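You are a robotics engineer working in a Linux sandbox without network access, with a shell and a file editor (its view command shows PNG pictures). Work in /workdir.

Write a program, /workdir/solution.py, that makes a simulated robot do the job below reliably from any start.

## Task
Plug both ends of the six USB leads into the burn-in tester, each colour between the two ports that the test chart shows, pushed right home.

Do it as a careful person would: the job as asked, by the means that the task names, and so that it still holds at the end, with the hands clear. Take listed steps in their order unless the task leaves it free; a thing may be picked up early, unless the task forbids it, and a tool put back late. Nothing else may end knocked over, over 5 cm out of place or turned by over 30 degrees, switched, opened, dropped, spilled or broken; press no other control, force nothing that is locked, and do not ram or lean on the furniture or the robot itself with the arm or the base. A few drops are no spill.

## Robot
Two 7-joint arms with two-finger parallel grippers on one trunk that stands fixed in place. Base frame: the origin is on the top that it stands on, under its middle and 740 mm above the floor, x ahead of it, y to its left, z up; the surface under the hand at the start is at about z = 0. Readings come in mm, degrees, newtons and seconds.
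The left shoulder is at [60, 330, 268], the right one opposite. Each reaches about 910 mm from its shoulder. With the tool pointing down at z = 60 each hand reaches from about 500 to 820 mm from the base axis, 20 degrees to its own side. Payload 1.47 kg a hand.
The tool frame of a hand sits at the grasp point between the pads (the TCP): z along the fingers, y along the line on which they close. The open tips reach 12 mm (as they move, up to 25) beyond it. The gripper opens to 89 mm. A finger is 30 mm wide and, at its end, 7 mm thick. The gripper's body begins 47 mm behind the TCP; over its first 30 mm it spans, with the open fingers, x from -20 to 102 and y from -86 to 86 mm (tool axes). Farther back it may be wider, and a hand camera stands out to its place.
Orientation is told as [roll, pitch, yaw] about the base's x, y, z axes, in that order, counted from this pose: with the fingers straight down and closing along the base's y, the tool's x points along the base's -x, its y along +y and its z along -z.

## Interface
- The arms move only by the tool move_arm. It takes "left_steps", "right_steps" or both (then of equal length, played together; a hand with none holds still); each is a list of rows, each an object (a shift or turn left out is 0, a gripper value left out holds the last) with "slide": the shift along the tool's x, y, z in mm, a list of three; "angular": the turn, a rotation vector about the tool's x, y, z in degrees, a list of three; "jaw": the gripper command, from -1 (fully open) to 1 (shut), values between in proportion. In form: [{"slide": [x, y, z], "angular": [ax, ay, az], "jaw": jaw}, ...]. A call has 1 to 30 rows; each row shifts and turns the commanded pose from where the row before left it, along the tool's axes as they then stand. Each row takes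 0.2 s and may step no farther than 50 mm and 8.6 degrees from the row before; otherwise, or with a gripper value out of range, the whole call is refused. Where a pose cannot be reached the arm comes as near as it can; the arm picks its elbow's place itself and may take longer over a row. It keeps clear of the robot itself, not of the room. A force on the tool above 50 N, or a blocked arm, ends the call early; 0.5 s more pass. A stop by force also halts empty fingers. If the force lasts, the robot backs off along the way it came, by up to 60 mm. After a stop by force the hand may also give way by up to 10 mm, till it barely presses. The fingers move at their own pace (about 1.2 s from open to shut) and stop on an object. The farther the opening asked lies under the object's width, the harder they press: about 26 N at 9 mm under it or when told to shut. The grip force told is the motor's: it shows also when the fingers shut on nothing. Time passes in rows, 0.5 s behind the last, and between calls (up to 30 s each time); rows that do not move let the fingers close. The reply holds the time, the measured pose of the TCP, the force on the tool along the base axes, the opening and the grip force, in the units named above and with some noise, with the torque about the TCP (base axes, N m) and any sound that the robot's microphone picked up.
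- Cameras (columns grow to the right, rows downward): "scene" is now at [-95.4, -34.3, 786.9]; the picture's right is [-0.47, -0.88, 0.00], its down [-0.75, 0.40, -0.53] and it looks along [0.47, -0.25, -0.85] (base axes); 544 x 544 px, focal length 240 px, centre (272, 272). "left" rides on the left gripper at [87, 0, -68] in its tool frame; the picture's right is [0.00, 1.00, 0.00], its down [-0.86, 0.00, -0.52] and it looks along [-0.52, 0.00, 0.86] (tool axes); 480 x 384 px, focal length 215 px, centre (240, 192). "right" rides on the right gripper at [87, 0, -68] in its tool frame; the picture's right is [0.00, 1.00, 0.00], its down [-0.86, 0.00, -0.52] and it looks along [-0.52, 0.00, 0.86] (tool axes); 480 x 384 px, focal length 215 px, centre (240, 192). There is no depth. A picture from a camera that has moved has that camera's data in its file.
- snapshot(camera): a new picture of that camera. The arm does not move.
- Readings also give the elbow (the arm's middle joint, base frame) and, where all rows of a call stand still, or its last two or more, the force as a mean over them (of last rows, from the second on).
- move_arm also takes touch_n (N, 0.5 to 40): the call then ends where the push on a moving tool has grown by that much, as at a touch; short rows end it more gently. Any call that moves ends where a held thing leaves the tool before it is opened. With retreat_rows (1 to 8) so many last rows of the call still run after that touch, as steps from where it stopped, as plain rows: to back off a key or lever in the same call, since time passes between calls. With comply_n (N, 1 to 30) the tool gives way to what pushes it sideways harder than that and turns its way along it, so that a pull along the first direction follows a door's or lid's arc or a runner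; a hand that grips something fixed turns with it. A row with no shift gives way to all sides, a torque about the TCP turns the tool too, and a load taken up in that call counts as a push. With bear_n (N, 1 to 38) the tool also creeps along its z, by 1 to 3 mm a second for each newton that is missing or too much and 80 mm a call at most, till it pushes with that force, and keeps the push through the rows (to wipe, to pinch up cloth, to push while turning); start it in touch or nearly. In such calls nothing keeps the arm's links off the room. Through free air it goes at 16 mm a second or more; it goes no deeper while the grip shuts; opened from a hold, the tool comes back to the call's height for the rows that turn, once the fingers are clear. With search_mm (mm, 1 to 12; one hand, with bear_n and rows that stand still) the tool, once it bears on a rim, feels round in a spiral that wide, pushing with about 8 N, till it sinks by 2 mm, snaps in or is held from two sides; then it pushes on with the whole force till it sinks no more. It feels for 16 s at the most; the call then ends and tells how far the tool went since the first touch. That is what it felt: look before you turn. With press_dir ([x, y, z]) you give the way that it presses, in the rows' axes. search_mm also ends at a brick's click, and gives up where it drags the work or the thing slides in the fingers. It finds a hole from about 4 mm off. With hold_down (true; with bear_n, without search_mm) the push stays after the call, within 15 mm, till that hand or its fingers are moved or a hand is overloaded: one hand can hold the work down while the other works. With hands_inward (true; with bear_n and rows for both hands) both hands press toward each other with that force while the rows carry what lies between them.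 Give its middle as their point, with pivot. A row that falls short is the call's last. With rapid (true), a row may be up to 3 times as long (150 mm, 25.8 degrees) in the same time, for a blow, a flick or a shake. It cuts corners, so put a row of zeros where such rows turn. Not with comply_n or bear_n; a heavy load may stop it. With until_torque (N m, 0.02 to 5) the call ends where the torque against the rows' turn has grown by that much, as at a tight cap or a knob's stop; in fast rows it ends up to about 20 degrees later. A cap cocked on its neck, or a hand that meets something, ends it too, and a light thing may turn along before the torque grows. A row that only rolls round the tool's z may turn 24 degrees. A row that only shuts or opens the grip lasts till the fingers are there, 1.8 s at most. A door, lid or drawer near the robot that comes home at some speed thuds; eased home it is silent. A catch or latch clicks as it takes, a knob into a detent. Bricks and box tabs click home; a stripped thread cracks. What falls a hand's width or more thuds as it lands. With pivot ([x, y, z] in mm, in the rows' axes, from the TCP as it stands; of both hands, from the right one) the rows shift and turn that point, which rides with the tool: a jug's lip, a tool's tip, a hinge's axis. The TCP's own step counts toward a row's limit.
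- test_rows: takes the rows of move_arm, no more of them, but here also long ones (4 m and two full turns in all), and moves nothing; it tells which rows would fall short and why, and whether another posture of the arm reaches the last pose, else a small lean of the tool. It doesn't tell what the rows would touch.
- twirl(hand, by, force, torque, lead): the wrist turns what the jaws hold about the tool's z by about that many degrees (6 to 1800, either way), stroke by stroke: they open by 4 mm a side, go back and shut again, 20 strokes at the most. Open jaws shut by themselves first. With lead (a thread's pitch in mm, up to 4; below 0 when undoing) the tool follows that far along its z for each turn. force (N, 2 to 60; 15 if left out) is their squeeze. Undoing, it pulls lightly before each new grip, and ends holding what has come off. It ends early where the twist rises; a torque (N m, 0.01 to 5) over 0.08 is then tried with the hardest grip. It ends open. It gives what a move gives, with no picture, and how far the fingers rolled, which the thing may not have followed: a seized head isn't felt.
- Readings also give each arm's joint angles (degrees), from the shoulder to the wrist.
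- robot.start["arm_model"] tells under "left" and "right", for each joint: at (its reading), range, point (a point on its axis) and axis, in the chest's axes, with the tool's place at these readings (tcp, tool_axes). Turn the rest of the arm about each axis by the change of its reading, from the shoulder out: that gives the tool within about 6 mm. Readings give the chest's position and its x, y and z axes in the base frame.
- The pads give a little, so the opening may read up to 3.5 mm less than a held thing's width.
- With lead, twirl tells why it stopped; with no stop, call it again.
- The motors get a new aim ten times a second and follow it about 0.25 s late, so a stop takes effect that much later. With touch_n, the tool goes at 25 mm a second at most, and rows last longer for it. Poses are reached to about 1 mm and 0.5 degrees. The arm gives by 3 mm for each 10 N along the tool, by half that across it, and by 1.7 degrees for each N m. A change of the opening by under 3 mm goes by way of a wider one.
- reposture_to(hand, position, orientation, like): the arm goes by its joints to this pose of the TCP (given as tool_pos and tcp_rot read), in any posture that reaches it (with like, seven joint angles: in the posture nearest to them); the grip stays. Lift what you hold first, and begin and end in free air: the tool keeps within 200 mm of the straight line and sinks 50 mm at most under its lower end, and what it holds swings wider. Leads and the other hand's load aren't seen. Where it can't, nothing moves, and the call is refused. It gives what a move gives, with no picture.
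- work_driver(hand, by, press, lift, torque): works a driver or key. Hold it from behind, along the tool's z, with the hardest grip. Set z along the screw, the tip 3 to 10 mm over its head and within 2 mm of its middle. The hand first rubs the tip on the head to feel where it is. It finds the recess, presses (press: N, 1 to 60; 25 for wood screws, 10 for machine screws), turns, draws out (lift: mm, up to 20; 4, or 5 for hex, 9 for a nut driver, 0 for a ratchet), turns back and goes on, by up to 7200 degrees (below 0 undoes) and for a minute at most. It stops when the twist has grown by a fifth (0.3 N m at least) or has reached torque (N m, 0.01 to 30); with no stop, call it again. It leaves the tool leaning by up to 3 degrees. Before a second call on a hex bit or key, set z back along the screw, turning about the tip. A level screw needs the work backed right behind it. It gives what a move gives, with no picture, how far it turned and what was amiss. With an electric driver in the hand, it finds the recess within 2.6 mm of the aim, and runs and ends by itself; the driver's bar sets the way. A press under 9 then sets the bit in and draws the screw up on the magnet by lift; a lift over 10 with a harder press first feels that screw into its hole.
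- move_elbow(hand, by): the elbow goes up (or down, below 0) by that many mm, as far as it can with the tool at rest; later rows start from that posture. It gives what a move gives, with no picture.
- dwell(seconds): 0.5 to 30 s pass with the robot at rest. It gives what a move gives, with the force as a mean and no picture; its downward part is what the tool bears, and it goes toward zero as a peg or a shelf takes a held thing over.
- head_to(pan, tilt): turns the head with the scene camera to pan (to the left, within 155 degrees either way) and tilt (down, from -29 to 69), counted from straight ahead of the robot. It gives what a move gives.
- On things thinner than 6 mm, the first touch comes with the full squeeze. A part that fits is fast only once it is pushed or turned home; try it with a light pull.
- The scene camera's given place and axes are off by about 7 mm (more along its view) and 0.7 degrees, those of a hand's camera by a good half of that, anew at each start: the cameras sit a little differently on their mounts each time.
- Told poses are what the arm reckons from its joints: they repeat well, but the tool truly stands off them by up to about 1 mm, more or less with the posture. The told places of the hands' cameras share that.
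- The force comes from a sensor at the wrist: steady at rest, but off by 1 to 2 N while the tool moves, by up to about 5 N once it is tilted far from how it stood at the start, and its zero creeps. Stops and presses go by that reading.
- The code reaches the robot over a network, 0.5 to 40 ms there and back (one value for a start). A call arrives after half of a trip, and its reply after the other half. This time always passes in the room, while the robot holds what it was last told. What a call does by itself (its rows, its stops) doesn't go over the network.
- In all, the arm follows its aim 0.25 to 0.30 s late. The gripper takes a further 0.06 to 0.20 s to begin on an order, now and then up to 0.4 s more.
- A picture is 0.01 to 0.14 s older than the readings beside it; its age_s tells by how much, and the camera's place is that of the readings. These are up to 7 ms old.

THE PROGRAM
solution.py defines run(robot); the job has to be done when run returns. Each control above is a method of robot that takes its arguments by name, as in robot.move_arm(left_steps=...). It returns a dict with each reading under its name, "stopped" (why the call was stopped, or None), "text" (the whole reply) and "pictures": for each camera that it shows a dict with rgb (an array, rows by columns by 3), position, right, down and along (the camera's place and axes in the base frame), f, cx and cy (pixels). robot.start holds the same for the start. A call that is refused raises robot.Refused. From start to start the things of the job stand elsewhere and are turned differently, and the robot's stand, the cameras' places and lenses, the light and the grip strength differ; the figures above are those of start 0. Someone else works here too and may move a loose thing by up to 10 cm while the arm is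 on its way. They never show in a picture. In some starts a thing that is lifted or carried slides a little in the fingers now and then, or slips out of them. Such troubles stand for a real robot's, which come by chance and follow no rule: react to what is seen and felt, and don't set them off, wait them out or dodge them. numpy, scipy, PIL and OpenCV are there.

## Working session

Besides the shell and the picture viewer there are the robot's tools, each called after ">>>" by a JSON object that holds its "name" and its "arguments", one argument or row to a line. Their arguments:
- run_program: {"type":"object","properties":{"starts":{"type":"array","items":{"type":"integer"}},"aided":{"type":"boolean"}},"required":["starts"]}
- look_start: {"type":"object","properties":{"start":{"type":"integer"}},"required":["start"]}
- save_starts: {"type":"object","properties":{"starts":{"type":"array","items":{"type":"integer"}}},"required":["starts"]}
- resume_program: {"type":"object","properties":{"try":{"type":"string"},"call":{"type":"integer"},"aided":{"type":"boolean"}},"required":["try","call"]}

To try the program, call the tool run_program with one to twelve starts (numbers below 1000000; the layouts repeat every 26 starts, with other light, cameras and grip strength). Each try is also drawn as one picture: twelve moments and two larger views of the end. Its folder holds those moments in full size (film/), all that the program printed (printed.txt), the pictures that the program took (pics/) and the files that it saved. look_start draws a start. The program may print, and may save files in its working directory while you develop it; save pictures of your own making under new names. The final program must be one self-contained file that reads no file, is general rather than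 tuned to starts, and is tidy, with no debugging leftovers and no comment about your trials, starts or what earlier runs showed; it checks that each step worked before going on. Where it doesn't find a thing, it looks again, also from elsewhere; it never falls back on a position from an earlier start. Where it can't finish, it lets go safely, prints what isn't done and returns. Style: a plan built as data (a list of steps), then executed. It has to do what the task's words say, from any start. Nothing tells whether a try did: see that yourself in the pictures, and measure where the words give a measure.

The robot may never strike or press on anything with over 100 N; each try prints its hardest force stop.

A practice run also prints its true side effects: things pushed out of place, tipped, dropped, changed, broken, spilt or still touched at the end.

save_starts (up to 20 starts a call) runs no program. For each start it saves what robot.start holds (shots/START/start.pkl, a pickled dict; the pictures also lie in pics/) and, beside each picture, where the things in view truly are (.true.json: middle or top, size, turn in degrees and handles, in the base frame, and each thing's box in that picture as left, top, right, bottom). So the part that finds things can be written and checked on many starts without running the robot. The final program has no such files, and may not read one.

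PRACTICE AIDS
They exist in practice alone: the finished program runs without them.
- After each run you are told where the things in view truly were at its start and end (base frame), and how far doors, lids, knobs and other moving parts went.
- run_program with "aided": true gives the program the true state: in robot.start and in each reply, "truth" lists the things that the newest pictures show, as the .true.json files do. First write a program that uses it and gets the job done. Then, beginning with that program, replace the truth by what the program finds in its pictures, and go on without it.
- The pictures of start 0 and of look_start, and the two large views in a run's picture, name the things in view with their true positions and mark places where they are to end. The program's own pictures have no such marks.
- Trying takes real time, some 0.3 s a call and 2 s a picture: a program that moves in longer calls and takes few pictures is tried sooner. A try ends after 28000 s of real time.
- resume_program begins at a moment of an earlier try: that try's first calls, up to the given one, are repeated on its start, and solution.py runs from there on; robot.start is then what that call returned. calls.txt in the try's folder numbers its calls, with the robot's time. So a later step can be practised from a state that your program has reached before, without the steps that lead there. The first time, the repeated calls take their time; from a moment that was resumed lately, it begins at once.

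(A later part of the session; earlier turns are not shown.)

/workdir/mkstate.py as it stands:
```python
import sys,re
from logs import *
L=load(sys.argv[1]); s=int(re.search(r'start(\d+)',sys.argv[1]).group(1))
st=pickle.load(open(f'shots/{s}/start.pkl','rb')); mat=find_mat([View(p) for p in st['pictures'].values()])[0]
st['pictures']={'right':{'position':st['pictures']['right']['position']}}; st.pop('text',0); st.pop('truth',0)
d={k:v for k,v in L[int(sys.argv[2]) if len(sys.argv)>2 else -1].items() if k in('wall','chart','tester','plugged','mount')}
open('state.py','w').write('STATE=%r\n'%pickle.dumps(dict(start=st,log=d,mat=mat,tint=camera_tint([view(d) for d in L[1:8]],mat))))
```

```bash
cd /workdir && cat src/p8c_plugging.py src/p9_plan.py harness.py
```

```text
# ---------------------------------------------------------------- plugging a lead in
# A lying plug cannot be gripped so that it could be pushed down into a port. So the left hand holds the lead up by
# its slim plug, and the right hand takes first the hanging wide plug and then the slim one from behind.

LOW_CORNER = np.array([-FINGER_HALF_WIDTH, 0.0, FINGER_REACH])    # of the fingers, in the tool frame
CARRY_HEIGHT = 480.0    # of the TCP, with a hanging lead clear of the plugged ones


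def rear_grip(angle, free):
    """The tool in a plug's frame, holding it from behind at an angle and leaving so much of the body's front free."""
    axes = hand_axes(0, 90 - angle)
    back = free + 2 * FINGER_HALF_WIDTH * np.sin(np.radians(angle))
    return Pose((-back, 0, np.interp(angle, (0, 20), (-13, -7))) - axes @ LOW_CORNER, axes)


def port_pose(tester, kind, column):
    """The pose of a plug that sits home in a port, its z toward the tester's nearer side."""
    outward = np.sign(kind.row) * Y
    return tester @ Pose((PORT_COLUMNS[column], kind.row, 1.0), np.column_stack([-Z, np.cross(outward, -Z), outward]))


def squared(held):
    """A plug's pose in the tool frame once the fingers have shut on its sides."""
    along = unit(held.R[:, 0] * (1, 0, 1))
    across = np.sign(held.R[1, 1]) * Y
    return Pose(held.p * (1, 0, 1), np.column_stack([along, across, np.cross(along, across)]))


def way_to_port(port, grip, out):
    return [port.shifted(110 * Z + out * port.R[:, 2]) @ grip, port.shifted(35 * Z + out / 2 * port.R[:, 2]) @ grip]


def way_from_port(port, tool):
    clear = tool.shifted(-25 * tool.R[:, 2] + 10 * port.R[:, 2] + 10 * Z)
    return [clear, clear.shifted(150 * Z + 50 * port.R[:, 2] * (port.R[0, 2] > 0))]


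def with_cable(balls, foot, length, radius):
    """An arm's balls, and more for a cable that runs straight up from a point."""
    centres = foot + np.outer(np.arange(0, length, radius), Z)
    return np.r_[centres, balls[0]], np.r_[np.full(len(centres), radius), balls[1]]


class Plugging:
    """The work on one lead."""

    def __init__(self, bench, colour):
        self.bench, self.arm, self.left, self.room, self.colour = bench, bench.arm, bench.left, bench.room, colour
        self.held = None       # the pose of the plug in the right hand, in the tool frame
        self.seated = set()    # the kinds of plug that are home
        self.wanted_gap = 0.0  # between the lead and the tester
        self.setbacks = 0

    def port(self, kind, room=None):
        return port_pose((room or self.room).tester, kind, self.bench.columns[self.colour, kind])

    def port_place(self, kind):
        return PORT_COLUMNS[self.bench.columns[self.colour, kind]], kind.row

    # ------------------------------------------------------------ the ways of the two hands

    def high_station(self, room):
        """Where the left hand holds the slim plug while the wide one hangs free, and the room then."""
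        station = self.left.station(self.port(WIDE, room).out(-10 * Z), 435, 55, (630, 850))
        return station, replace(room, other_arm=with_cable(self.left.shape(station), self.hanging(station).p - 10 * Z, 160, 8))

    def low_station(self, room):
        """Where the left hand holds the slim plug while the wide one is in its port, and the room then."""
        port = self.port(WIDE, room)
        station = self.left.station(port.out(-50 * Z), 245, 55, (480, 900))
        return station, replace(room, other_arm=with_cable(self.left.shape(station), port.p, 230, 25))

    @staticmethod
    def hanging(station):
        """Where the wide plug is to be expected under the left hand."""
        behind = heading(-station.R[:, 0])
        return Pose(station.p + turn(Z, behind) @ (54, 6, -211), turn(Z, behind + 15) @ turn(Y, 90))

    def pick_ways(self, plug, room):
        others = self.bench.other_discs(self.colour)
        for opening, grip in product((OPEN, 18.0), upright_grips(plug)):
            if finger_room(grip, opening, others) > 0 and (opening == OPEN or finger_room(grip, OPEN, others) <= 0):
                outward = np.clip(340 - norm((grip.p - self.arm.model.base)[:2]), 0, 100)
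                lift = [grip.shifted(60 * Z), grip.shifted(220 * Z + outward * X)]
                yield Approach(lift[0], [([grip, *lift], room)], (grip, opening, lift))

    def give_ways(self):
        places = (self.port(WIDE).p, self.room.tester.p, *(np.array([x, self.bench.mat[1] + y, 0]) for x in (380, 300) for y in (0, 100)))
        for place, dip in product(places, (30, 10)):
            station = self.left.station(place, 440, dip)
            grip = station @ self.held.inverse()
            away = [grip.shifted(40 * station.R[:, 2] - back * station.R[:, 0] * (1, 1, 0)) for back in (0, 90)]
            room = replace(self.room, other_arm=self.left.shape(*self.left.way_in(station)))
            yield Approach(away[0], [([grip, *away], room)], (station, grip, away), CARRY_HEIGHT)

    def hanging_ways(self, room):
        high, low, port = self.high_station(room)[0], self.low_station(room)[0], self.port(WIDE, room)
        plug = self.hanging(high)
        for angle, aside in product((30, 24, 18), (65, 45)):
            grip = rear_grip(angle, 2.5)
            looks = [plug @ Pose((0, y, 35)) @ grip for y in (aside, -aside, 0)]
            down = [*way_to_port(port, grip, 40), port @ grip, *way_from_port(port, port @ grip)]
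            yield Approach(looks[0], [([*looks, plug @ grip], replace(room, other_arm=self.left.shape(high))),
                                      (down, replace(room, other_arm=self.left.shape(low)))], (grip, looks), 200)

    def back_ways(self, room):
        station, port = self.low_station(room)[0], self.port(SLIM, room)
        for angle, camera_inward in ((15, 1), (5, 1), (-5, 1), (-15, 1), (5, 0), (-5, 0), (-15, 0), (-25, 1), (-25, 0)):
            grip = Pose(R=turn(X, 180 * (angle < 0))) @ rear_grip(abs(angle), 7.5) @ Pose(R=turn(Z, 180 * (camera_inward != (angle < 0))))
            down = [*way_to_port(port, grip, 18), port @ grip, *way_from_port(port, port @ grip)]
            yield Approach((station @ grip).shifted(30 * station.R[:, 2] + 40 * Z),
                           [([station @ grip], replace(room, other_arm=self.left.shape(*self.left.way_in(station)[2:]))),
                            (down, replace(room, other_arm=None))], grip, 370)

    def ports_in_reach(self, room):
        return (self.arm.could_enter(self.back_ways(room), self.low_station(room)[1])
                and self.arm.could_enter(self.hanging_ways(room), self.high_station(room)[1]))

    def tester_places(self):
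        """Poses of the tester that leave the lead uncovered and stand on no plug, the best first."""
        bench, tester, found = self.bench, self.room.tester, []
        lead, bare = bench.leads[self.colour], replace(self.room, tester=None)
        rim = grid(np.linspace(-120, 120, 9), (-60, 60), -25).reshape(-1, 3)
        for along, ahead in product(range(-240, 241, 15), range(-45, 106, 15)):
            place = tester.shifted(along * tester.R[:, 0] + ahead * X)
            clear = min(bare.distance(place.out(rim)).min(), norm(place.out(rim) - self.arm.model.base).min() - 70)
            plugs = min(Lead(other.path[[0, -1]], None).gap_to(place) for other in bench.leads.values())
            if clear > 20 and plugs > 28 and lead.gap_to(place) > self.wanted_gap + 15:
                covered = sum(other.gap_to(place) < 10 for other in bench.leads.values())
                found.append((np.hypot(along, 1.5 * ahead) + 2 * max(45 - lead.gap_to(place), 0) + 50 * covered + 2 * max(45 - plugs, 0), place))
        return [place for _, place in sorted(found, key=lambda pair: pair[0])]

    # ------------------------------------------------------------ the steps

    def make_way(self):
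        """Moves the tester if it stands on the lead, or where the arm cannot serve the lead's ports."""
        for _ in range(4):
            lead, failed = self.bench.lead(self.colour), []
            if lead.gap_to(self.room.tester) > self.wanted_gap and self.ports_in_reach(self.room):
                return
            for place in self.tester_places():
                if place.gap(self.room.tester)[0] > 25 and all(place.gap(other)[0] > 25 for other in failed):
                    if self.arm.could_enter(carry_ways(self.bench, place), self.room, 0) and self.ports_in_reach(replace(self.room, tester=place)):
                        move_tester(self.bench, place)
                        break
                    failed.append(place)
            else:
                raise NoWay("there is no place for the tester")
        raise Trouble("the tester is still in the way")

    def bring_within_reach(self):
        for _ in range(6):
            plug = self.bench.lead(self.colour).plug(SLIM)
            if self.arm.could_enter(self.pick_ways(plug, self.room), self.room):
                return
            drag(self.bench, self.colour)
        raise Trouble("the slim plug stays out of reach")

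    def shut_on(self, kind, plug):
        width = self.arm.grip(0)
        self.held = squared(self.arm.pose.inverse() @ plug)
        if abs(width - kind.body[1]) > 2:
            raise Trouble(f"the fingers missed the {kind.name} plug")

    def check_hold(self, kind):
        if abs(self.arm.opening - kind.body[1]) > 2:
            raise Trouble(f"the {kind.name} plug slipped out")

    def pick_up(self):
        bench, arm, lead = self.bench, self.arm, self.bench.lead(self.colour)
        arm.grip(OPEN)
        plug, merit = bench.locate_lying(self.colour, SLIM, lead.path[0])
        NOTE(self.colour, 'lying', round(merit, 2), ERR(self.colour, SLIM, plug))
        if merit < 0.4:
            raise Trouble("the slim plug is not where it was")
        grip, opening, lift = arm.enter(self.pick_ways(plug, self.room))
        arm.grip(opening)
        set_down_fingers(arm, grip)
        self.shut_on(SLIM, plug)
        if arm.move(*lift, mm=10, touch=6):
            arm.move(grip.shifted(3 * Z), mm=15)
            raise Caught("the lead is caught")
        del bench.leads[self.colour]
        bench.stirred |= {colour for colour, other in bench.leads.items() if cdist(lead.path, other.path).min() < 25}

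    def give_to_left(self):
        arm, left = self.arm, self.left
        arm.rise(CARRY_HEIGHT)
        station, grip, away = arm.enter(self.give_ways())
        arm.move(grip, settle=1)
        self.check_hold(SLIM)
        left.come(station)
        if abs(left.grip(0) - SLIM.body[2]) > 2:
            raise Trouble("the left hand missed the slim plug")
        arm.grip(28)
        self.held = None
        arm.move(*away)

    def take_wide(self):
        bench, arm, left = self.bench, self.arm, self.left
        station, room = self.high_station(self.room)
        arm.keep_clear(left.shape(*left.aim.steps_to(station, 60, 90)))
        left.move(station)
        self.room.other_arm = room.other_arm
        grip, looks = arm.enter(self.hanging_ways(self.room))
        views = []
        for pose in looks:
            arm.move(pose, settle=2)
            views.append(arm.look())
        plug, merit = bench.locate_hanging(self.colour, views, self.hanging(station))
        NOTE(self.colour, 'hang', round(merit, 2), ERR(self.colour, WIDE, plug), self.hanging(station).into(plug.p).round(), round(self.hanging(station).gap(plug)[1]))
        if merit < 0.22:
            raise Trouble("the hanging plug is not to be seen")
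        plumb = Pose(plug.out(-11.5 * X), turn(Z, heading(plug.R[:, 2])) @ turn(Y, 90)) @ Pose(11.5 * X)
        plug = plumb.part_way(plug, 0.5)
        arm.move(plug @ Pose(35 * Z) @ grip)
        arm.move(plug @ grip, mm=10, settle=2)
        self.shut_on(WIDE, plug)

    def bring_wide_down(self):
        station = self.low_station(self.room)[0]
        self.left.move_with_right(station, way_to_port(self.port(WIDE), self.held.inverse(), 40))
        self.room.other_arm = self.left.shape(station)

    def take_slim(self):
        arm, left = self.arm, self.left
        station, room = self.low_station(self.room)
        left.move(station)
        self.room.other_arm = room.other_arm
        arm.grip(OPEN)
        grip = arm.enter(self.back_ways(self.room))
        arm.move(station @ grip, mm=10, settle=2)
        self.shut_on(SLIM, station)
        left.grip(24)
        left.park()
        arm.move(*way_to_port(self.port(SLIM), self.held.inverse(), 18), mm=15, degrees=6)

    def push_home(self, kind):
        arm, length = self.arm, kind.shell[0]

        def above(height, aside=0.0):
            return self.port(kind) @ Pose((-height, 0, aside)) @ self.held.inverse()

        def depth():
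            return length - self.room.tester.into((arm.pose @ self.held).p)[2]

        for aside in (0, 5, -5, 0):
            arm.move(above(length + 4, aside), mm=12, settle=3)
            if self.bench.track_tester(arm.look()):
                arm.move(above(length + 4, aside), mm=12, settle=3)
            self.check_hold(kind)
            unloaded, arm.heard = arm.force, []
            NOTE(self.colour, 'held', ERR(self.colour, kind, arm.pose @ self.held))
            arm.move(above(length - 6, aside), mm=2, touch=4)
            first = depth()
            if first < 2.5:
                arm.press(-Z, 12, rows=3, search_mm=5)
            if not arm.heard and depth() > min(first + 3.5, 3):
                arm.press(-Z, 22)
            home = "snap" in " ".join(arm.heard) or depth() > length - 1.5
            if home:
                arm.press(-Z, 18, rows=3)
            NOTE(self.colour, kind.name, '%.1f %.1f' % (first, depth()), arm.heard, self.port(kind).into((arm.pose @ self.held).p)[1:])
            arm.relax(unloaded)
            if home:
                break
            arm.shift(max(depth() + 4, 2) * Z, mm=5)
        else:
            raise Trouble(f"the {kind.name} plug does not go in")
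        self.seated.add(kind)
        arm.grip(kind.body[1] + 9)
        self.held, arm.aim = None, arm.pose
        arm.move(*way_from_port(self.port(kind), arm.aim), mm=20, settle=2)
        arm.aim = arm.pose
        self.room.plugged.append(self.port_place(kind))
        if len(self.seated) == 2:
            self.bench.loose.remove(self.colour)


# ---------------------------------------------------------------- the plan

@dataclass
class Step:
    text: str
    action: object
    arguments: tuple = ()
    work: Plugging = None    # the work that it is part of


def lead_steps(work):
    steps = (("get the tester out of the way", work.make_way),
             ("bring the slim plug within reach", work.bring_within_reach),
             ("pick it up", work.pick_up),
             ("give it to the left hand", work.give_to_left),
             ("take the hanging wide plug", work.take_wide),
             ("bring the wide plug down", work.bring_wide_down),
             ("push the wide plug home", work.push_home, (WIDE,)),
             ("take the slim plug back", work.take_slim),
             ("push the slim plug home", work.push_home, (SLIM,)))
    return [Step(f"{work.colour} lead: {text}", *rest, work=work) for text, *rest in steps]


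def lead_order(bench, works):
    """The loose leads: the uncovered and the upper ones first, and from the tester outward."""
    waiting, order = [colour for colour in bench.loose if works[colour].setbacks < 5], []

    def rank(colour):
        lead = bench.leads.get(colour)
        if lead is None:
            return works[colour].setbacks // 2, 2, 0, 0
        others = [bench.leads[other] for other in waiting if other != colour and other in bench.leads]
        hemmed_in = any(finger_room(upright_grips(lead.plug(SLIM))[0], 18, other.discs()) <= 0 for other in others)
        gap, along = lead.gap_to(bench.room.tester), bench.room.tester.into(lead.path.mean(0))[0]
        covered = gap <= works[colour].wanted_gap
        return works[colour].setbacks // 2, covered, sum(lead.lies_under(other) for other in others) + 1.5 * hemmed_in, -along if covered else gap

    while waiting:
        order.append(min(waiting, key=rank))
        waiting.remove(order[-1])
    return order


def run(robot):
    robot = Spy(robot)
    bench = Bench(robot)
    works = {colour: Plugging(bench, colour) for colour in COLOURS}
    plan = [Step("move the left arm aside", bench.left.get_ready), Step("find the tester", bench.find_tester),
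            Step("measure the tester", bench.calibrate), Step("read the chart", bench.read_chart), Step("find the leads", bench.survey_leads)]
    for step in plan:
        TAG[0] = step.text
        step.action(*step.arguments)
    plan = [step for colour in lead_order(bench, works) for step in lead_steps(works[colour])]
    plan += [Step("put the tester back", put_tester_back, (bench,)), Step("check", bench.check_tester)]
    skip = None
    for step in plan:
        TAG[0] = step.text
        if skip and step.work is skip:
            continue
        try:
            step.action(*step.arguments)
        except Trouble as trouble:
            print("TROUBLE", robot.n, step.text, trouble)
            if not isinstance(trouble, NoWay) or step.action.__name__ not in ("make_way", "bring_within_reach", "pick_up"):
                return
            skip = step.work


import pickle, time, traceback
np.set_printoptions(precision=1, suppress=True, linewidth=200)
LOG=[]; TRUTH={}; TAG=['']
class Spy:
    def __init__(s, r): s.r=r; s.start=r.start; s.Refused=r.Refused; s.note(r.start); s.t=0
    def note(s, d):
        for t in d.get('truth',[]) or []: TRUTH[t['name']]=t
        s.t=d.get('time_s',getattr(s,'t',0))
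    def __getattr__(s, n):
        f=getattr(s.r,n)
        def g(**k):
            d=f(**k); s.note(d); s.last=d; s.n=s.__dict__.get('n',0)+1
            if 'right_tool_pos' in d:
                with open('trace.txt','a') as o: print(s.n,round(s.t,1),TAG[0],n,{a:(len(b) if 'steps' in a else np.round(np.float64(b),1).tolist()) for a,b in k.items() if a not in('hand','press_dir')},'->',d['right_tool_pos'],d['right_tcp_rot'],'q',[round(a) for a in d['right_joint angles']],'F',d.get('right_mean force',d['right_wrist_force']),'w',d['right_width'],*(('L',d['left_tool_pos'],d['left_wrist_force'],d['left_width'],[round(a) for a in d['left_joint angles']]) if 'left_steps' in k or k.get('hand')=='left' else ()),d.get('heard',''),d.get('stopped') or '',{a:b for a,b in d.items() if not a.startswith(('left','right','chest','head','text','truth','pictures','time_s','stopped','heard'))} or '',file=o)
            if d.get('stopped') and 'as much as was asked' not in d['stopped'] and 'search_mm' not in k: print('  STOP',round(s.t),n,d['stopped'][:150],d.get('right_tool_pos'),[round(a) for a in d.get('right_joint angles',[])],d.get('right_wrist_force'))
            if n=='reposture_to' and np.abs(np.array(d[k['hand']+'_joint angles'])-k['like']).max()>25: print('  REPOSTURE off',np.round(k['like']),np.round(d[k['hand']+'_joint angles']))
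            return d
        return g
_look=Arm.look
def _logged(self):
    v=_look(self); d=self.robot.last
    room=self.room; P=lambda p:None if p is None else (p.p,p.R)
    LOG.append(dict(pictures={'right':dict(d['pictures']['right'],rgb=None)},truth=d.get('truth'),cam='right',tag=TAG[0]+' %d'%self.robot.t,reply={k:x for k,x in self.reply.items() if k.startswith('right')},
        shift=self.camera_shift,mount=self.mount,free=np.packbits(v.free>0),tester=P(room.tester),chart=P(room.chart),wall=room.wall_y,mat=room.mat,plugged=list(room.plugged)))
    v.index=len(LOG)-1
    with open('log.pkls','ab') as f: pickle.dump(LOG[-1],f)
    return v
Arm.look=_logged
def tr(*keys):
    for n,t in TRUTH.items():
        if any(k in n for k in keys) and 'lead' not in n: print('   T',n,t['centre'],t.get('yaw'),t.get('tilt'),t.get('foot_top_z'))
def resumed(robot, run, start):
    """Bench from an earlier run's log (embedded by mkstate.py)."""
    S=pickle.loads(STATE); robot=Spy(robot); now=robot.dwell(seconds=.5); robot.start=S['start']
    b=Bench.__new__(Bench); b.robot=robot; d=S['log']
    b.room=Room(S['mat'],0.,Pose(*d['chart']),Pose(*d['tester']),d['plugged']); b.mat=S['mat']
    b.arm=Arm(robot,b.room); b.arm.reply=now; b.arm.aim=b.arm.pose; b.arm.mount=d['mount']
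    b.left=LeftHand(b.arm); b.tint=S['tint']
    b.columns={(c,k):k.labels.index(l) for k,ls in ((WIDE,'123456'),(SLIM,'CAEBFD')) for c,l in zip(COLOURS,ls)}
    return b
def NOTE(*a):
    with open('notes.txt','a') as o: print(*a,file=o)
def ERR(c,k,P):
    g=TRUTH.pop(f'{c} {k.name} plug',None)
    return g and str(P.into(g['centre'])-(-(k.body[0]-k.shell[0])/2,0,0))+' t%s'%g.get('tilt')
SQ=[26]; PEEK=lambda arm:''
```

```bash
cd /workdir && cat src/p4_tester.py src/p5_room.py src/p6a_leads.py
```

```text
# ---------------------------------------------------------------- seeing the tester, the chart and the bench

# The strokes of the tester's labels, about each label's middle.
GLYPHS = {
    "1": ([(-4.5, 4.8), (0.3, 7.3), (0.3, -7)], [(-4.2, -7.1), (4.8, -7.1)]),
    "2": ([(-4.2, 4.7), (-2.7, 7), (0, 7.6), (3, 6.8), (4, 4.2), (2.7, 1.2), (-3, -3.5), (-4.7, -7), (4.7, -7)],),
    "3": ([(-4.2, 5), (-2.5, 7.2), (0, 7.6), (3, 6.8), (3.8, 4.2), (2.5, 1.5), (-0.8, 0.4), (2.8, -0.7), (4.2, -3.5),
           (3, -6.5), (0, -7.3), (-3, -6.6), (-4.5, -4.3)],),
    "4": ([(2.5, -7), (2.5, 7.3), (1.6, 7.3), (-5.3, -3.5), (5.5, -3.5)],),
    "5": ([(4, 7.4), (-3.6, 7.4), (-4.1, 0.8), (0.5, 1.8), (3.5, 0.5), (4.5, -2.5), (3.3, -6.2), (0, -7.3), (-3, -6.6), (-4.3, -4.6)],),
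    "6": ([(3.8, 5.5), (2.5, 7.2), (0, 7.6), (-3, 6), (-4.3, 1), (-4, -4), (-2.3, -6.7), (0, -7.3), (3, -6.2), (4.2, -2.8),
           (3.2, 0.5), (0.3, 1.6), (-3.8, -0.8)],),
    "A": ([(-5.8, -7), (-0.1, 7.3), (1.2, 7.3), (6.8, -7)], [(-3.5, -2.7), (4.5, -2.7)]),
    "B": ([(-5.2, 0.3), (3, 0.3), (5.3, 2), (5.7, 4.5), (4.5, 6.7), (2, 7.5), (-5.2, 7.5), (-5.2, -7.1), (3, -7.1), (5.7, -6),
           (6.6, -3.4), (5.6, -0.8), (3, 0.3)],),
    "C": ([(6.3, 4.8), (4.2, 7), (0.7, 7.7), (-3, 6.7), (-5.5, 3.8), (-6.2, 0), (-5.5, -3.6), (-3, -6.4), (0.7, -7.3),
           (4.3, -6.5), (6.6, -4)],),
    "D": ([(-5.5, 7.4), (-5.5, -7.1), (0.5, -7.1), (3.8, -6), (5.9, -3.3), (6.5, 0.2), (5.9, 3.6), (3.8, 6.3), (0.5, 7.4), (-5.5, 7.4)],),
    "E": ([(5.5, 7.4), (-5, 7.4), (-5, -7.1), (6, -7.1)], [(-5, 0.3), (4.8, 0.3)]),
    "F": ([(5.2, 7.4), (-4.5, 7.4), (-4.5, -7)], [(-4.5, -0.6), (4.9, -0.6)]),
}
LABEL_ROW = 45.0


def face_grid(scale, margin=0.0):
    """Points of the tester's top, `scale` to the mm."""
    half = TESTER_SIZE[:2] / 2 + margin
    return grid(np.arange(-half[0], half[0] + 1e-6, 1 / scale), np.arange(-half[1], half[1] + 1e-6, 1 / scale))


def draw_face(scale, blur):
    """The ink on the tester's top, on `face_grid(scale)`."""
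    fine = 8
    ink = np.zeros((int(TESTER_SIZE[1]) * fine + 1, int(TESTER_SIZE[0]) * fine + 1), np.uint8)

    def pixels(points):
        return np.round((np.array(points) + TESTER_SIZE[:2] / 2) * fine).astype(np.int32)

    for kind in (WIDE, SLIM):
        half = np.array(kind.shell[1:]) / 2 + 0.6
        for u, label in zip(PORT_COLUMNS, kind.labels):
            strokes = [pixels(np.array(stroke) + (u, np.sign(kind.row) * LABEL_ROW)) for stroke in GLYPHS[label]]
            cv2.polylines(ink, strokes, False, 255, int(3.1 * fine))
            cv2.rectangle(ink, pixels((u, kind.row) - half).tolist(), pixels((u, kind.row) + half).tolist(), 255, -1)
    every = int(round(fine / scale))
    return np.ascontiguousarray(cv2.GaussianBlur(ink.astype(np.float32) / 255, (0, 0), blur * fine)[::every, ::every])


COARSE_FACE, FINE_FACE = draw_face(0.5, 2.0), draw_face(2, 0.6)


def inkiness(rgb, size):
    """0 on a plain ground and toward 1 on dark marks narrower than `size` pixels."""
    light = rgb.max(2)
    ground = cv2.morphologyEx(cv2.blur(light, (3, 3)), cv2.MORPH_CLOSE, np.ones((size, size), np.uint8))
    return np.clip(1 - (light + 8) / (ground + 8), 0, 1)


def peak(scores):
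    """The best score and its column and row, to a fraction of a pixel."""
    _, best, _, (c, r) = cv2.minMaxLoc(scores)
    place = np.array([c, r], float)
    if 0 < c < scores.shape[1] - 1 and 0 < r < scores.shape[0] - 1:
        for axis, (a, b) in enumerate(((scores[r, c - 1], scores[r, c + 1]), (scores[r - 1, c], scores[r + 1, c]))):
            place[axis] += 0.5 * (b - a) / max(2 * best - a - b, 1e-6)
    return best, place


def search_tester(view, centre, reach, headings):
    """The tester's rough pose within reach of a place, and how well it matches (0 to 1)."""
    span = np.arange(-reach - 130, reach + 130.1, 2.0)
    points = grid(span + centre[0], span + centre[1], TESTER_SIZE[2])
    ink = cv2.GaussianBlur(inkiness(view.sample(points), 7) * cv2.erode(view.sample(points, view.free), np.ones((5, 5))), (0, 0), 0.8)
    middle, found = (len(span) - 1) / 2, []
    for angle in headings:
        turned = cv2.warpAffine(ink, cv2.getRotationMatrix2D((middle, middle), float(angle), 1), ink.shape)
        turned[::7, ::7] += 0.05    # keeps blank stretches from matching by chance
        score, place = peak(cv2.matchTemplate(turned, COARSE_FACE, cv2.TM_CCOEFF_NORMED))
        offset = turn(Z, angle) @ np.r_[(place - middle) * 2 + TESTER_SIZE[:2] / 2, 0]
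        found.append((Pose(offset + (centre[0], centre[1], TESTER_SIZE[2]), turn(Z, angle)), score))
    return max(found, key=lambda pair: pair[1])


def match_marks(view, tester, reach):
    """Labels and ports found within reach of where they should be: their places on the tester and their pixels."""
    scale, margin = 2, 12
    points = tester.out(face_grid(scale, margin))
    ink, shown = inkiness(view.sample(points), 19), view.shows(points)
    places, pixels = [], []
    for u in PORT_COLUMNS:
        for v, half_u, half_v in ((LABEL_ROW, 11, 11), (-LABEL_ROW, 11, 11), (WIDE.row, 10, 6), (SLIM.row, 9, 5)):
            c, r = int((u - half_u + 120) * scale), int((v - half_v + 60) * scale)
            w, h, spare = 2 * half_u * scale + 1, 2 * half_v * scale + 1, reach * scale
            c1, r1 = c + margin * scale, r + margin * scale
            if not shown[r1:r1 + h, c1:c1 + w].all():
                continue
            window = ink[r1 - spare:r1 + h + spare, c1 - spare:c1 + w + spare]
            score, place = peak(cv2.matchTemplate(window, FINE_FACE[r:r + h, c:c + w], cv2.TM_CCOEFF_NORMED))
            if score > (0.78 if half_v > 10 else 0.88) and np.abs(place - spare).max() < spare and window.max() > 0.3:
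                places.append((u, v, 0.0))
                pixels.append(view.project(tester.out(np.r_[(u, v) + (place - spare) / scale, 0])))
    return np.reshape(places, (-1, 3)), np.reshape(pixels, (-1, 2))


def fit_tester(views, tester, mount=None):
    """Refines the tester's pose on its marks, and the camera's mount with it if one is given.

    Gives the pose, the mount and the number of marks that agree.
    """
    free_mount, agree = mount is not None, 0
    for reach in (8, 3):
        marks = [match_marks(view, tester, reach) for view in views]
        if sum(len(places) for places, _ in marks) < 4:
            return tester, mount, 0

        def misses(x):
            pose = tester.nudged(x[:6])
            if free_mount:
                for view in views:
                    view.pose = view.told.nudged(x[6:])
            return np.concatenate([view.project(pose.out(places)) - pixels for view, (places, pixels) in zip(views, marks)])

        def residuals(x):
            pose = tester.nudged(x[:6])
            upright = np.r_[(pose.p[2] - TESTER_SIZE[2] - 0.3) / 0.8, pose.R[:2, 2] / 0.006]
            return np.r_[misses(x).ravel() / 0.3, upright, x[6:] / np.repeat([4.0, 0.5], 3)[:len(x) - 6]]

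        x = least_squares(residuals, np.r_[np.zeros(6), mount if free_mount else []], loss="soft_l1", f_scale=1.5).x
        agree = int((norm(misses(x)) < 1.2).sum())
        tester, mount = tester.nudged(x[:6]), x[6:] if free_mount else None
    return tester, mount, agree


def find_mat(views):
    """The middle of the grey work mat, from the edges that it and the green mat make with the wooden bench."""
    step, (depth, width) = 3.0, MAT_SIZE / 2
    xs, ys = np.arange(-150, 900, step), np.arange(-1100, 900, step)
    x, y, _ = np.moveaxis(grid(np.arange(-210, 210.1, step), np.arange(-600, 600.1, step)), -1, 0)
    wood = (y > -width - 54) & ~((np.abs(x) < depth) & ((np.abs(y) < width) | (y > width + 22)))
    pattern, scores = np.gradient(cv2.GaussianBlur(wood.astype(np.float32), (0, 0), 1.5)), 0
    for view in views:
        rgb = view.sample(grid(xs, ys)) + 10
        shown = cv2.erode(view.sample(grid(xs, ys), view.free), np.ones((7, 7)))
        warmth = cv2.GaussianBlur(np.log(rgb[..., 0] / rgb[..., 2]), (0, 0), 1)
        for slope, wanted in zip(np.gradient(warmth), pattern):
            scores = scores + cv2.matchTemplate(np.clip(slope, -0.15, 0.15) * shown, wanted, cv2.TM_CCORR)
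    score, (column, row) = peak(scores)
    return np.array([xs[0] + 210 + column * step, ys[0] + 600 + row * step, 0.0]), score


CHART_COLUMNS = (np.arange(6) - 2.5) * 61.0
CHART_ROWS = {WIDE: (244.0, 221.5), SLIM: (134.0, 155.0)}    # heights of a row's labels and of its coloured blocks


def chart_pose(foot, angle=0.0):
    return Pose(foot, turn(Z, angle - 90) @ turn(X, 90 - CHART_LEAN))


def find_chart(view, near):
    """The chart's pose, from its two rows of labels, and how well they match (0 to 1)."""
    ink = np.zeros((640, 1440), np.uint8)
    for kind, (height, _) in CHART_ROWS.items():
        for u, label in zip(CHART_COLUMNS, kind.labels):
            strokes = [np.int32((np.array(stroke) * 1.22 + (u + 180, height - 106)) * 4) for stroke in GLYPHS[label]]
            cv2.polylines(ink, strokes, False, 255, 15)
    ink = cv2.GaussianBlur(ink.astype(np.float32), (0, 0), 6)[::8, ::8]
    rows = np.flatnonzero(ink.max(1) > 20)
    points, found = grid(np.arange(-300, 300, 2.0), 106 + 2.0 * rows), []
    for back in np.arange(-60, 61, 2.0):
        for angle in np.arange(-8, 8.1, 1.0):
            pose = chart_pose(near + back * X, angle)
            light = view.sample(pose.out(points)).max(2) + 10
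            score, (column, _) = peak(cv2.matchTemplate(-light / cv2.blur(light, (31, 1)), ink[rows], cv2.TM_CCOEFF_NORMED))
            found.append((pose.shifted(pose.R[:, 0] * (2 * column - 120)), score))
    return max(found, key=lambda pair: pair[1])


def read_chart(view, chart):
    """For each colour and kind of plug the column of its port, or None if the picture leaves a doubt."""
    inks = np.log([(1.5, 0.38, 0.36), (1.6, 1.3, 0.45), (0.38, 0.9, 0.48), (0.38, 0.62, 1.1), (1.6, 1.5, 1.45), (0.33, 0.32, 0.32)])
    ports = {}
    for kind, (label_height, height) in CHART_ROWS.items():
        patch = grid(np.arange(-5, 5.1), np.arange(-1.5, 1.6))
        blocks = [chart.out(patch + (u, height, 0)) for u in CHART_COLUMNS]
        grounds = [chart.out(patch + (u + 24, label_height, 0)) for u in CHART_COLUMNS]
        if not all(view.shows(points).all() for points in blocks + grounds):
            return None
        seen = np.log([view.sample(a).mean((0, 1)) / view.sample(b).mean((0, 1)) + 0.05 for a, b in zip(blocks, grounds)])
        unlike = norm(inks[:, None] - seen)
        columns = linear_sum_assignment(unlike)[1]
        if (unlike.argmin(0)[columns] != np.arange(6)).any():
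            return None
        ports.update({(colour, kind): int(column) for colour, column in zip(COLOURS, columns)})
    return ports


# ---------------------------------------------------------------- seeing the leads

def ramp(x, low, high):
    return np.clip((x - low) / (high - low), 0, 1)


def camera_tint(views, mat):
    """The colour cast of a camera, from the grey mat."""
    points = mat + grid(np.arange(-160, 161, 8.0), np.arange(-270, 271, 8.0))
    rgb = np.concatenate([view.sample(points)[view.shows(points)] for view in views]) + 1
    return np.median(rgb / rgb[:, 1:2], axis=0).astype(np.float32)


def bench_pixels(view, room):
    """1 where a picture shows the bench's top, 0 where the hand, the tester, the chart or the wall is before it."""
    rays = view.ray(grid(np.arange(view.rgb.shape[1]), np.arange(view.rgb.shape[0]))[..., :2]).astype(np.float32)
    hidden = (rays[..., 2] > -0.1) | (view.pose.p[1] - rays[..., 1] * view.pose.p[2] / np.minimum(rays[..., 2], -0.1) < room.wall_y + 8)
    for pose, low, high in ((room.tester, (-121.5, -61.5, -50), (121.5, 61.5, 1)), (room.chart, (-213, -4, -3), (213, 310, 1))):
        origin, local = pose.into(view.pose.p), rays @ pose.R + 1e-9
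        a, b = (low - origin) / local, (high - origin) / local
        hidden |= np.maximum(np.minimum(a, b).max(2), 0) < np.maximum(a, b).min(2)
    return view.free * ~hidden


def likeness(view, colour, tint, size):
    """How much each pixel looks like a lead of that colour, 0 to 1; `size` pixels is about a plug's length."""
    rgb = cv2.GaussianBlur(view.rgb, (0, 0), 0.6)
    rgb = rgb / (1 + (tint - 1) * ramp(rgb.min(2, keepdims=True), 250, 215))
    r, g, b = np.moveaxis(rgb / (rgb.max(2, keepdims=True) + 8), -1, 0)
    if colour == "red":
        like = ramp(r - g - 0.7 * np.abs(g - b), 0.14, 0.42)
    elif colour == "yellow":
        like = ramp(np.minimum(g - b - 1.3 * (r - g), 2 * (r - g) + 0.3), 0.04, 0.26) * ramp(r - b, 0.15, 0.35)
    elif colour == "green":
        like = ramp(g - np.maximum(r, b) - 0.4 * np.maximum(b - r, 0), 0.06, 0.24)
    elif colour == "blue":
        like = ramp(b - np.maximum(r, g), 0.03, 0.3)
    else:
        light, square = rgb[..., 1] + 4, np.ones((int(size), int(size)))
        wipe, stricter = (cv2.MORPH_OPEN, np.maximum) if colour == "white" else (cv2.MORPH_CLOSE, np.minimum)
        filled = light[tuple(ndimage.distance_transform_edt(view.bench == 0, None, False, True))]
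        usual = cv2.medianBlur(np.minimum(filled, 255).astype(np.uint8), 2 * int(size) + 1) + 0.5
        ground = np.where(view.bench > 0, stricter(usual, cv2.morphologyEx(filled, wipe, square)), cv2.morphologyEx(light, wipe, square))
        tinted = np.maximum.reduce([r - b, 2 * (b - r), 2 * (g - r), 1.5 * (r - g)])
        like = ramp(tinted, 0.45, 0.22) * ramp(light / ground, *((1.08, 1.4) if colour == "white" else (0.9, 0.62)))
    return (like * view.free).astype(np.float32)


def paleness(view, tint):
    """Where a white thing might be; lit from the side, it is as grey as the wall."""
    rgb = cv2.GaussianBlur(view.rgb, (0, 0), 0.6) / tint + 1
    return np.float32(0.4 * ramp(rgb.min(2) / rgb.max(2), 0.55, 0.7) * ramp(rgb[..., 1] / np.median(rgb[..., 1]), 0.6, 0.85) * view.free)


LEAD_POINTS = 69    # about 4 mm apart
END = {SLIM: 0, WIDE: LEAD_POINTS - 1}


@dataclass
class Lead:
    """A loose lead as it lies."""
    path: np.ndarray     # from the middle of the slim plug's body to that of the wide one's
    shown: np.ndarray    # how well its colour shows along the path

    def plug(self, kind):
        """A plug's rough pose."""
        path = self.path if kind is SLIM else self.path[::-1]
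        return Pose(path[0], turn(Z, heading(path[0] - path[6]))) @ Pose(kind.body[0] / 2 * X)

    def discs(self):
        """Rows of centre and radius of discs that cover it."""
        rows = [np.c_[self.path, np.full(LEAD_POINTS, CABLE_RADIUS)]]
        for kind in (SLIM, WIDE):
            radius = kind.body[1] / 2
            rows += [[np.r_[self.plug(kind).out(x * X), radius]] for x in np.linspace(4 - kind.body[0], kind.shell[0] - 5, 5)]
        return np.concatenate(rows)

    def gap_to(self, tester):
        """How far it stays from the tester's outline; below 0 it lies under it."""
        return box_distance(tester.into(self.path)[:, :2], -TESTER_SIZE[:2] / 2, TESTER_SIZE[:2] / 2).min()

    def lies_under(self, other):
        near = cdist(self.path, other.path) < 5
        return bool(near.any() and self.shown[near.any(1)].min() / np.median(self.shown + 0.05)
                    < other.shown[near.any(0)].min() / np.median(other.shown + 0.05))

    def dragged(self, index, shift):
        """How it comes to lie when one of its points is drawn along: stiff near the fingers, trailing beyond."""
        path, stiff = self.path + shift, 11
        for tail in (np.arange(index - stiff, -1, -1), np.arange(index + stiff, LEAD_POINTS)):
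            if len(tail) > 3:
                knee = path[tail[0]]
                link = path[tail[-1]] - knee
                before = wrap(heading(link) - heading(-shift))
                after = 2 * np.degrees(np.arctan(np.tan(np.radians(before) / 2) * np.exp(-norm(shift) / (norm(link) + 30))))
                path[tail] = knee + (path[tail] - knee) @ turn(Z, np.clip(after - before, -50, 50)).T
        return Lead(path, self.shown)


def plug_pattern(kind, angle, step):
    """Weights that answer to a plug lying flat with that heading, and not to a mere cable or patch."""
    x, y, _ = np.moveaxis(grid(*[np.arange(-36, 36.1, step)] * 2) @ turn(Z, angle), -1, 0)
    length, width, _ = np.array(kind.body) / 2
    body = np.maximum(np.abs(x) - length, np.abs(y) - width)
    tail = np.maximum(np.abs(x + length + 9) - 9, np.abs(y) - 2.5)
    inside = ramp(body, 1, -1) + ramp(tail, 1, -1) * ramp(body, -1, 1)
    around = ramp(np.minimum(body, tail - 1), 1, 3) * ramp(np.minimum(body, tail), 9, 7) * (np.abs(y) > 4)
    return (inside / inside.sum() - around / around.sum()).astype(np.float32)


def lead_trails(like, filled, seen, points):
    """Ways from a plug along a cable to a plug in a map of a colour's likeness, with their merits, the best first.

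    A way may run on where nothing is seen. `filled` is the map that plugs are looked for in.
    """
    step, (rows, columns) = points[0, 1, 0] - points[0, 0, 0], like.shape
    plug = np.max([cv2.filter2D(filled, -1, plug_pattern(kind, angle, step)) for kind in END for angle in range(0, 360, 15)], 0).ravel()
    cost = np.where(seen, 1.1 - np.minimum(2 * like, 0.8 + 0.2 * like), 0.4).ravel()
    index, hops = np.arange(like.size).reshape(like.shape)[2:-2, 2:-2].ravel(), []
    for down, right in ((0, 1), (1, 0), (1, 1), (1, -1), (1, 2), (1, -2), (2, 1), (2, -1)):
        other = index + down * columns + right
        hops.append((np.hypot(down, right) * step * (cost[index] + cost[other]) / 2, index, other))
    weights, first, second = map(np.concatenate, zip(*hops))
    graph, flat = sparse.csr_matrix((weights, (first, second)), (like.size, like.size)), points.reshape(-1, 3)
    peaks = np.flatnonzero((plug == ndimage.maximum_filter(plug.reshape(rows, columns), 15).ravel()) & (plug > 0.25))
    found = []
    for start in peaks[np.argsort(-plug[peaks])][:6]:
        spent, before = dijkstra(graph, False, start, True, limit=160)
        before = np.where(before < 0, np.arange(like.size), before)
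        length, back = norm(flat - flat[before]), before
        for _ in range(9):
            length, back = length + length[back], back[back]
        merit = plug[start] + np.where(seen.ravel(), plug, 0.1) - spent / 130 - np.maximum(np.abs(length - 272) - 12, 0) / 60
        trail = [int(np.argmax(merit))]
        while trail[-1] != start:
            trail.append(before[trail[-1]])
        found.append((merit.max(), flat[trail]))
    return sorted(found, key=lambda pair: -pair[0])


def evened(path):
    """A way of grid points made smooth, with evenly spaced points."""
    path = ndimage.gaussian_filter1d(np.pad(path, ((8, 8), (0, 0)), "reflect", reflect_type="odd"), 2, axis=0)[8:-8]
    along = np.r_[0, np.cumsum(norm(np.diff(path, axis=0)))]
    return np.column_stack([np.interp(np.linspace(0, along[-1], LEAD_POINTS), along, values) for values in path.T])


def fit_ends(evidence, path):
    """Fits the slim plug to a way's start and the wide one to its end. Gives the way between them and their merit."""
    rough, merits = Lead(evened(path), None), 0.0
    for kind in END:
        start = rough.plug(kind)
        places = start.out(grid(np.arange(-10, 17, 2.0), (-2, 0, 2)).reshape(-1, 3))
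        pose, merit = climb(plug_merit(evidence, kind, 0.1), kind, places, np.tile(start.R, (len(places), 1, 1)), ((3, 8, 1.4, 1.7), (2, 8, 0.8, 1.0)))
        middle, rear = pose.out(np.outer((-0.5, -1), kind.body[0] * X)) * (1, 1, 0) + path[0] * Z
        if merit > 0.35:
            path = np.r_[np.linspace(middle, rear, 6), path[np.argmin(norm(path[:30] - rear)) + 2:]]
        path, merits = path[::-1], merits + max(merit, 0.2)
    return evened(path), merits


def find_leads(views, colours, tint, room):
    """The loose leads of some colours, from pictures of the whole bench."""
    points = grid(np.arange(-30, room.mat[0] + 340, 2.0), np.arange(room.wall_y, room.mat[1] + 397, 2.0), 4.0)
    weights = [(view.sample(points, view.bench) > 0.99) * (300 / norm(points - view.pose.p)) ** 6 for view in views]
    shaded = box_distance(room.tester.into(points)[..., :2], -TESTER_SIZE[:2] / 2, TESTER_SIZE[:2] / 2) < 18
    total, leads = sum(weights), {}

    def read(image, path):
        return ndimage.map_coordinates(image, (path - points[0, 0]).T[1::-1] / 2, order=1)

    for colour in colours:
        evidence = [Evidence(view, likeness(view, colour, tint, 22)) for view in views]
        like = filled = np.float32(sum(weight * item.view.sample(points, item.like) for item, weight in zip(evidence, weights)) / (total + 1e-3))
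        if colour == "black":    # the glossy top of a black plug looks grey
            filled = np.where(shaded, 0.6 * like, cv2.morphologyEx(like, cv2.MORPH_CLOSE, cv2.getStructuringElement(cv2.MORPH_ELLIPSE, (11, 11))))
        trails, bulk, found = lead_trails(like, filled, total > 0.01, points), cv2.GaussianBlur(filled, (0, 0), 4), []
        for i, (merit, trail) in enumerate(trails):
            if merit > max(0, trails[0][0] - 0.5) and all(cdist(trail[[0, -1]], other[[0, -1]]).min(1).max() > 8 for _, other in trails[:i]):
                for path, fit in (fit_ends(evidence, trail), fit_ends(evidence, trail[::-1])):
                    found.append((merit + 2 * fit + read(bulk, path[[0, -1]]) @ (-0.5, 0.5), path))
        if found:
            path = max(found, key=lambda pair: pair[0])[1]
            leads[colour] = Lead(path, read(like, path))
    return leads
```

```bash
cd /workdir && cat mock.py t_mock.py why.py t_c.py build.sh ed.py
```

```text
"""Kinematic stand-in for the robot, to try the planning offline."""
import pickle,sys,time,glob,json
import numpy as np
class Refused(Exception): pass
class Mock:
    Refused=Refused
    def __init__(s,S,start):
        s.S=S; s.start=start; s.K={h:S.Kinematics(start,h) for h in('left','right')}; s.q={h:np.radians(start[h+'_joint angles']) for h in s.K}
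        s.aim={h:S.read_pose(start,h) for h in s.K}; s.w={h:88.7 for h in s.K}; s.t=0; s.held=lambda h:0; s.rep=0; s.gap=99
    def reply(s,stopped=None,**k):
        d=dict(text='',stopped=stopped,time_s=s.t,**k)
        for h in s.K:
            a=s.S.pose_arguments(s.K[h].pose(s.q[h])); d.update({h+'_tool_pos':np.round(a['position'],1).tolist(),h+'_tcp_rot':np.round(a['orientation'],2).tolist(),h+'_joint angles':np.degrees(s.q[h]).tolist(),h+'_width':s.w[h],h+'_wrist_force':[0,0,0]})
        return d
    def check(s):
        (a,ra),(b,rb)=[s.K[h].balls(s.q[h][None],s.w[h]) for h in s.K]; D=s.S.cdist(a[0],b[0])-ra[:,None]-rb; D[-12:,-12:]=99
        if D.min()<min(s.gap,0): print('  ARMS TOUCH',round(D.min()),np.unravel_index(D.argmin(),D.shape),s.S.TAG[0])
        s.gap=min(s.gap,D.min())
    def move_arm(s,left_steps=(),right_steps=(),**o):
        S=s.S
        for i in range(max(len(left_steps),len(right_steps))):
            for h,rows in (('left',left_steps),('right',right_steps)):
                if not rows: continue
                r=rows[i]; assert len(rows)<=30 and np.linalg.norm(r.get('slide',0))<=50 and np.linalg.norm(r.get('angular',0))<=8.6
                s.aim[h]=s.aim[h].nudged(np.r_[r.get('slide',[0,0,0]),r.get('angular',[0,0,0])])
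                s.q[h]=s.K[h].solve(s.q[h][None],s.aim[h],3)[0][0]
                if 'jaw' in r: s.w[h]=(1-r['jaw'])*44.5; s.w[h]=max(s.w[h],s.held(h)) if r['jaw']>.9 else s.w[h]
            s.t+=.2; s.check()
        s.t+=.5
        return s.reply(**({'heard':'snap'} if 'bear_n' in o else {}))
    def reposture_to(s,hand,position,orientation,like):
        s.aim[hand]=s.S.read_pose({'x_tool_pos':position,'x_tcp_rot':orientation},'x'); q0=s.q[hand]; q1=s.K[hand].solve(np.radians([like]),s.aim[hand],5)[0][0]
        for k in np.linspace(0,1,8): s.q[hand]=q0+k*(q1-q0); s.check()
        s.t+=2.5; s.rep+=hand=='right'; return s.reply()
    def move_elbow(s,hand,by):
        K=s.K[hand]; print('  elbow',np.degrees(s.q[hand]).round(),K.swivel(s.q[hand][None]).round()); q=s.q[hand].copy(); q[0]=-np.radians(s.S.heading(s.aim[hand].p-K.base)); q[2]=q[4]=0; s.q[hand]=K.solve(q[None],s.aim[hand],9)[0][0]; return s.reply()
    def dwell(s,seconds): s.t+=seconds; return s.reply()
    def snapshot(s,camera):
        p0=s.start['pictures']['right']; M=s.K['right'].pose(s.q['right'])@s.S.read_pose(s.start,'right').inverse()
        return {'pictures':{'right':dict(p0,position=M.out(p0['position']),**{k:M.R@p0[k] for k in('right','down','along')})}}
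import sys,os,io,contextlib,traceback,time,pickle
import solution as S, numpy as np, mock
def one(n):
    D=pickle.load(open('tmp/layout%d.pkl'%n,'rb')); tester=S.Pose(*D['tester']); chart=S.Pose(*D['chart']); B=[]
    R=mock.Mock(S,pickle.load(open('shots/%d/start.pkl'%n,'rb')))
    init=S.Bench.__init__; S.Bench.__init__=lambda b,r:(init(b,r),B.append(b),b.leads.update({c:S.Lead(*p) for c,p in D['paths'].items()}))[0]
    S.search_tester=lambda *a:(B[0].room.tester or tester,1); S.fit_tester=lambda v,t,m=None:(t,m,99); S.find_chart=lambda *a:(chart,1); S.camera_tint=lambda *a:np.ones(3)
    S.read_chart=lambda *a:{(c,k):k.labels.index(l) for k,ls in ((S.WIDE,'123456'),(S.SLIM,'CAEBFD')) for c,l in zip(S.COLOURS,ls)}
    S.find_leads=lambda *a:dict(B[0].leads); S.bench_pixels=lambda *a:0; S.Arm.look=S._look; S.NOTE=lambda *a:0
    S.match_marks=lambda *a:(np.zeros((0,3)),np.zeros((0,2)))
    S.Bench.locate_lying=lambda b,c,k,*a:(b.leads[c].plug(k),1); S.Bench.locate_hanging=lambda b,c,v,e:(e,1)
    R.held=lambda h:0 if 'tester' in S.TAG[0] else 7 if h=='left' else 16 if 'wide' in S.TAG[0] else 12.3
    def wrap(o,name,f):
        g=getattr(o,name)
        def h(*a,**k): r=g(*a,**k); f(r,*a); return r
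        setattr(o,name,h)
    def entered(r,*a):
        t=S.TAG[0]; c=t[:3]
        if 'reach' in t: g,sh,op,af=r; print(c+':drag(i%d,tilt%d,%d,%d)'%(S.norm(B[0].leads[t.split()[0]].path-g.out((0,0,25))).argmin(),np.degrees(np.arccos(-g.R[2,2]*.99999)),*sh[:2]),end=' ')
        elif 'slim plug back' in t: print(c+':a%d%s'%(round(-np.degrees(np.arcsin(r.R[2,2]))),'' if r.R[2,0]<0 else 'F'),end=' ')
    wrap(S.Arm,'enter',entered); wrap(S,'squeeze_and_carry',lambda r,b,g,l:print(S.TAG[0][:3]+':%s(%d,%d)'%('CARRY' if l else 'SLIDE',*(g.p-b.room.tester.p)[:2]),end=' '))
    if os.environ.get("WHY"): import why; why.hook(S,os.environ["WHY"])
    o=io.StringIO(); t=time.time(); os.makedirs('/tmp/m%d'%n,exist_ok=True); os.chdir('/tmp/m%d'%n); open('trace.txt','w')
    with contextlib.redirect_stdout(o):
        try: S.run(R)
        except Exception: print("CRASH",S.TAG[0],traceback.format_exc()[-int(os.environ.get("TB",300)):])
    return '%d [cpu %.0f t %.0f gap %.0f] '%(n,time.time()-t,R.t,R.gap)+o.getvalue().strip()
from multiprocessing import Pool
for o in Pool(2,maxtasksperchild=1).imap(one,[int(a) for a in sys.argv[1:]] or [n for n in range(26) if n!=17]): print(o,flush=True)
import numpy as np
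def terms(S,K,q,room,opening):
    import inspect,textwrap
    if not hasattr(S,'_cl'):
        src=textwrap.dedent(inspect.getsource(S.Kinematics.clearance)).replace('return np.minimum.reduce([d.min(1) for d in found])','return found').replace('def clearance','def _cl'); exec(src,S.__dict__)
    F=S._cl(K,q,room,opening); names=['room','floor','column','self','pole','polefoot','other']
    M=np.array([d.min(1) for d in F]); return M.min(0),['%s%d'%(names[k],F[k][i].argmin()) for i,k in enumerate(M.argmin(0))]
def why(S,arm,pose,legs):
    K=arm.model; q=K.postures(pose,arm.posture,400); start=pose
    if not len(q): return 'no posture at %s'%pose.p
    g=np.full(len(q),99.); w=['']*len(q)
    for li,(ps,room) in enumerate([([pose],S.replace(arm.room,shy=True)),*legs]):
        for start in S.subdivide(start,ps,30,8):
            q1,miss=K.solve(q,start,2); c,nm=terms(S,K,q1,room,arm.opening); sl=np.degrees(np.minimum(q1-K.limits[0],K.limits[1]-q1))
            for v,n in ((30-15*miss,['miss']*len(q)),(38-np.degrees(np.abs(q1-q).max(1)),['jump']*len(q)),(sl.min(1)-4,['J%d'%(j+1) for j in sl.argmin(1)]),(c,nm)):
                for i in np.flatnonzero(v<g): g[i]=v[i]; w[i]='%s leg%d %s q%s'%(n[i],li,start.p.round(),np.degrees(q1[i]).round())
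            q=q1
    out={}
    for i in np.argsort(-g): out.setdefault(w[i].split()[0],'%.0f %s'%(g[i],w[i]))
    import re
    return re.sub(r'\. *| +',' ',' | '.join(list(out.values())[:2]))
def hook(S,key=' '):
    if hasattr(S,'_go'): return
    S._go=S.Arm.go
    def go(arm,pose,*legs,**k):
        try: return S._go(arm,pose,*legs,**k)
        except S.NoWay as e:
            if key in S.TAG[0]: print('   WHY',S.TAG[0],e,why(S,arm,pose,legs))
            raise
    S.Arm.go=go
    ce=S.Arm.could_enter
    def could(arm,ways,room):
        ways=list(ways); ok=ce(arm,ways,room)
        if not ok and key in S.TAG[0]:
            t=S.copy(arm); t.room=room; print('\n  CANNOT',len(ways),room.tester.p[:2].round())
            for w in ways[:9]: print('    ',why(S,t,w.pose,w.legs))
        return ok
    S.Arm.could_enter=could
import pickle,sys,why,mock
import solution as S
from solution import *
def bench(n):
    D=pickle.load(open('tmp/layout%d.pkl'%n,'rb')); b=Bench(mock.Mock(S,pickle.load(open('shots/%d/start.pkl'%n,'rb'))))
    b.room.tester,b.room.chart,b.room.floor=Pose(*D['tester']),Pose(*D['chart']),0.; b.leads={c:Lead(*p) for c,p in D['paths'].items()}; b.stirred=set()
    b.columns={(c,k):k.labels.index(l) for k,ls in ((S.WIDE,'123456'),(S.SLIM,'CAEBFD')) for c,l in zip(S.COLOURS,ls)}; return b
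if __name__=='__main__':
    b=bench(0); b.arm.grip(0); T=b.room.tester; print(b.mat)
    for sh in (-100,100):
        for w in carry_ways(b,T@Pose(sh*X)): print(sh,w.detail,why.why(S,b.arm,w.pose,w.legs))
        for tilt in (15,30,45):
            P=np.array([b.left.posture(end_grips(t,(tilt,0),18,up)[0]) for t in (T,T@Pose(sh*X)) for up in (0,220)]); c,r=b.left.model.balls(P,0); d=(replace(b.room,tester=None).distance(c)-r)[:,WRIST_BALLS]
            print(tilt,np.degrees(P[:,3]).round(),d.min(1).round(),d.argmin(1))
#!/bin/bash
# build.sh [extra files]: concatenates src parts
cd /workdir; cat src/p*.py > lib.py; cat src/p*.py "$@" > solution.py
import glob
def sub(name,*pairs):
    f,=glob.glob('/workdir/src/%s*.py'%name) if '.' not in name else ['/workdir/'+name]; s=open(f).read()
    for a,b in zip(pairs[::2],pairs[1::2]):
        if isinstance(a,tuple): i=s.index(a[0]); j=s.index(a[1],i) if a[1] else len(s); s=s[:i]+b+s[j:]
        else:
            assert s.count(a)==1,(name,s.count(a),a[:60]); s=s.replace(a,b)
    open(f,'w').write(s)
```

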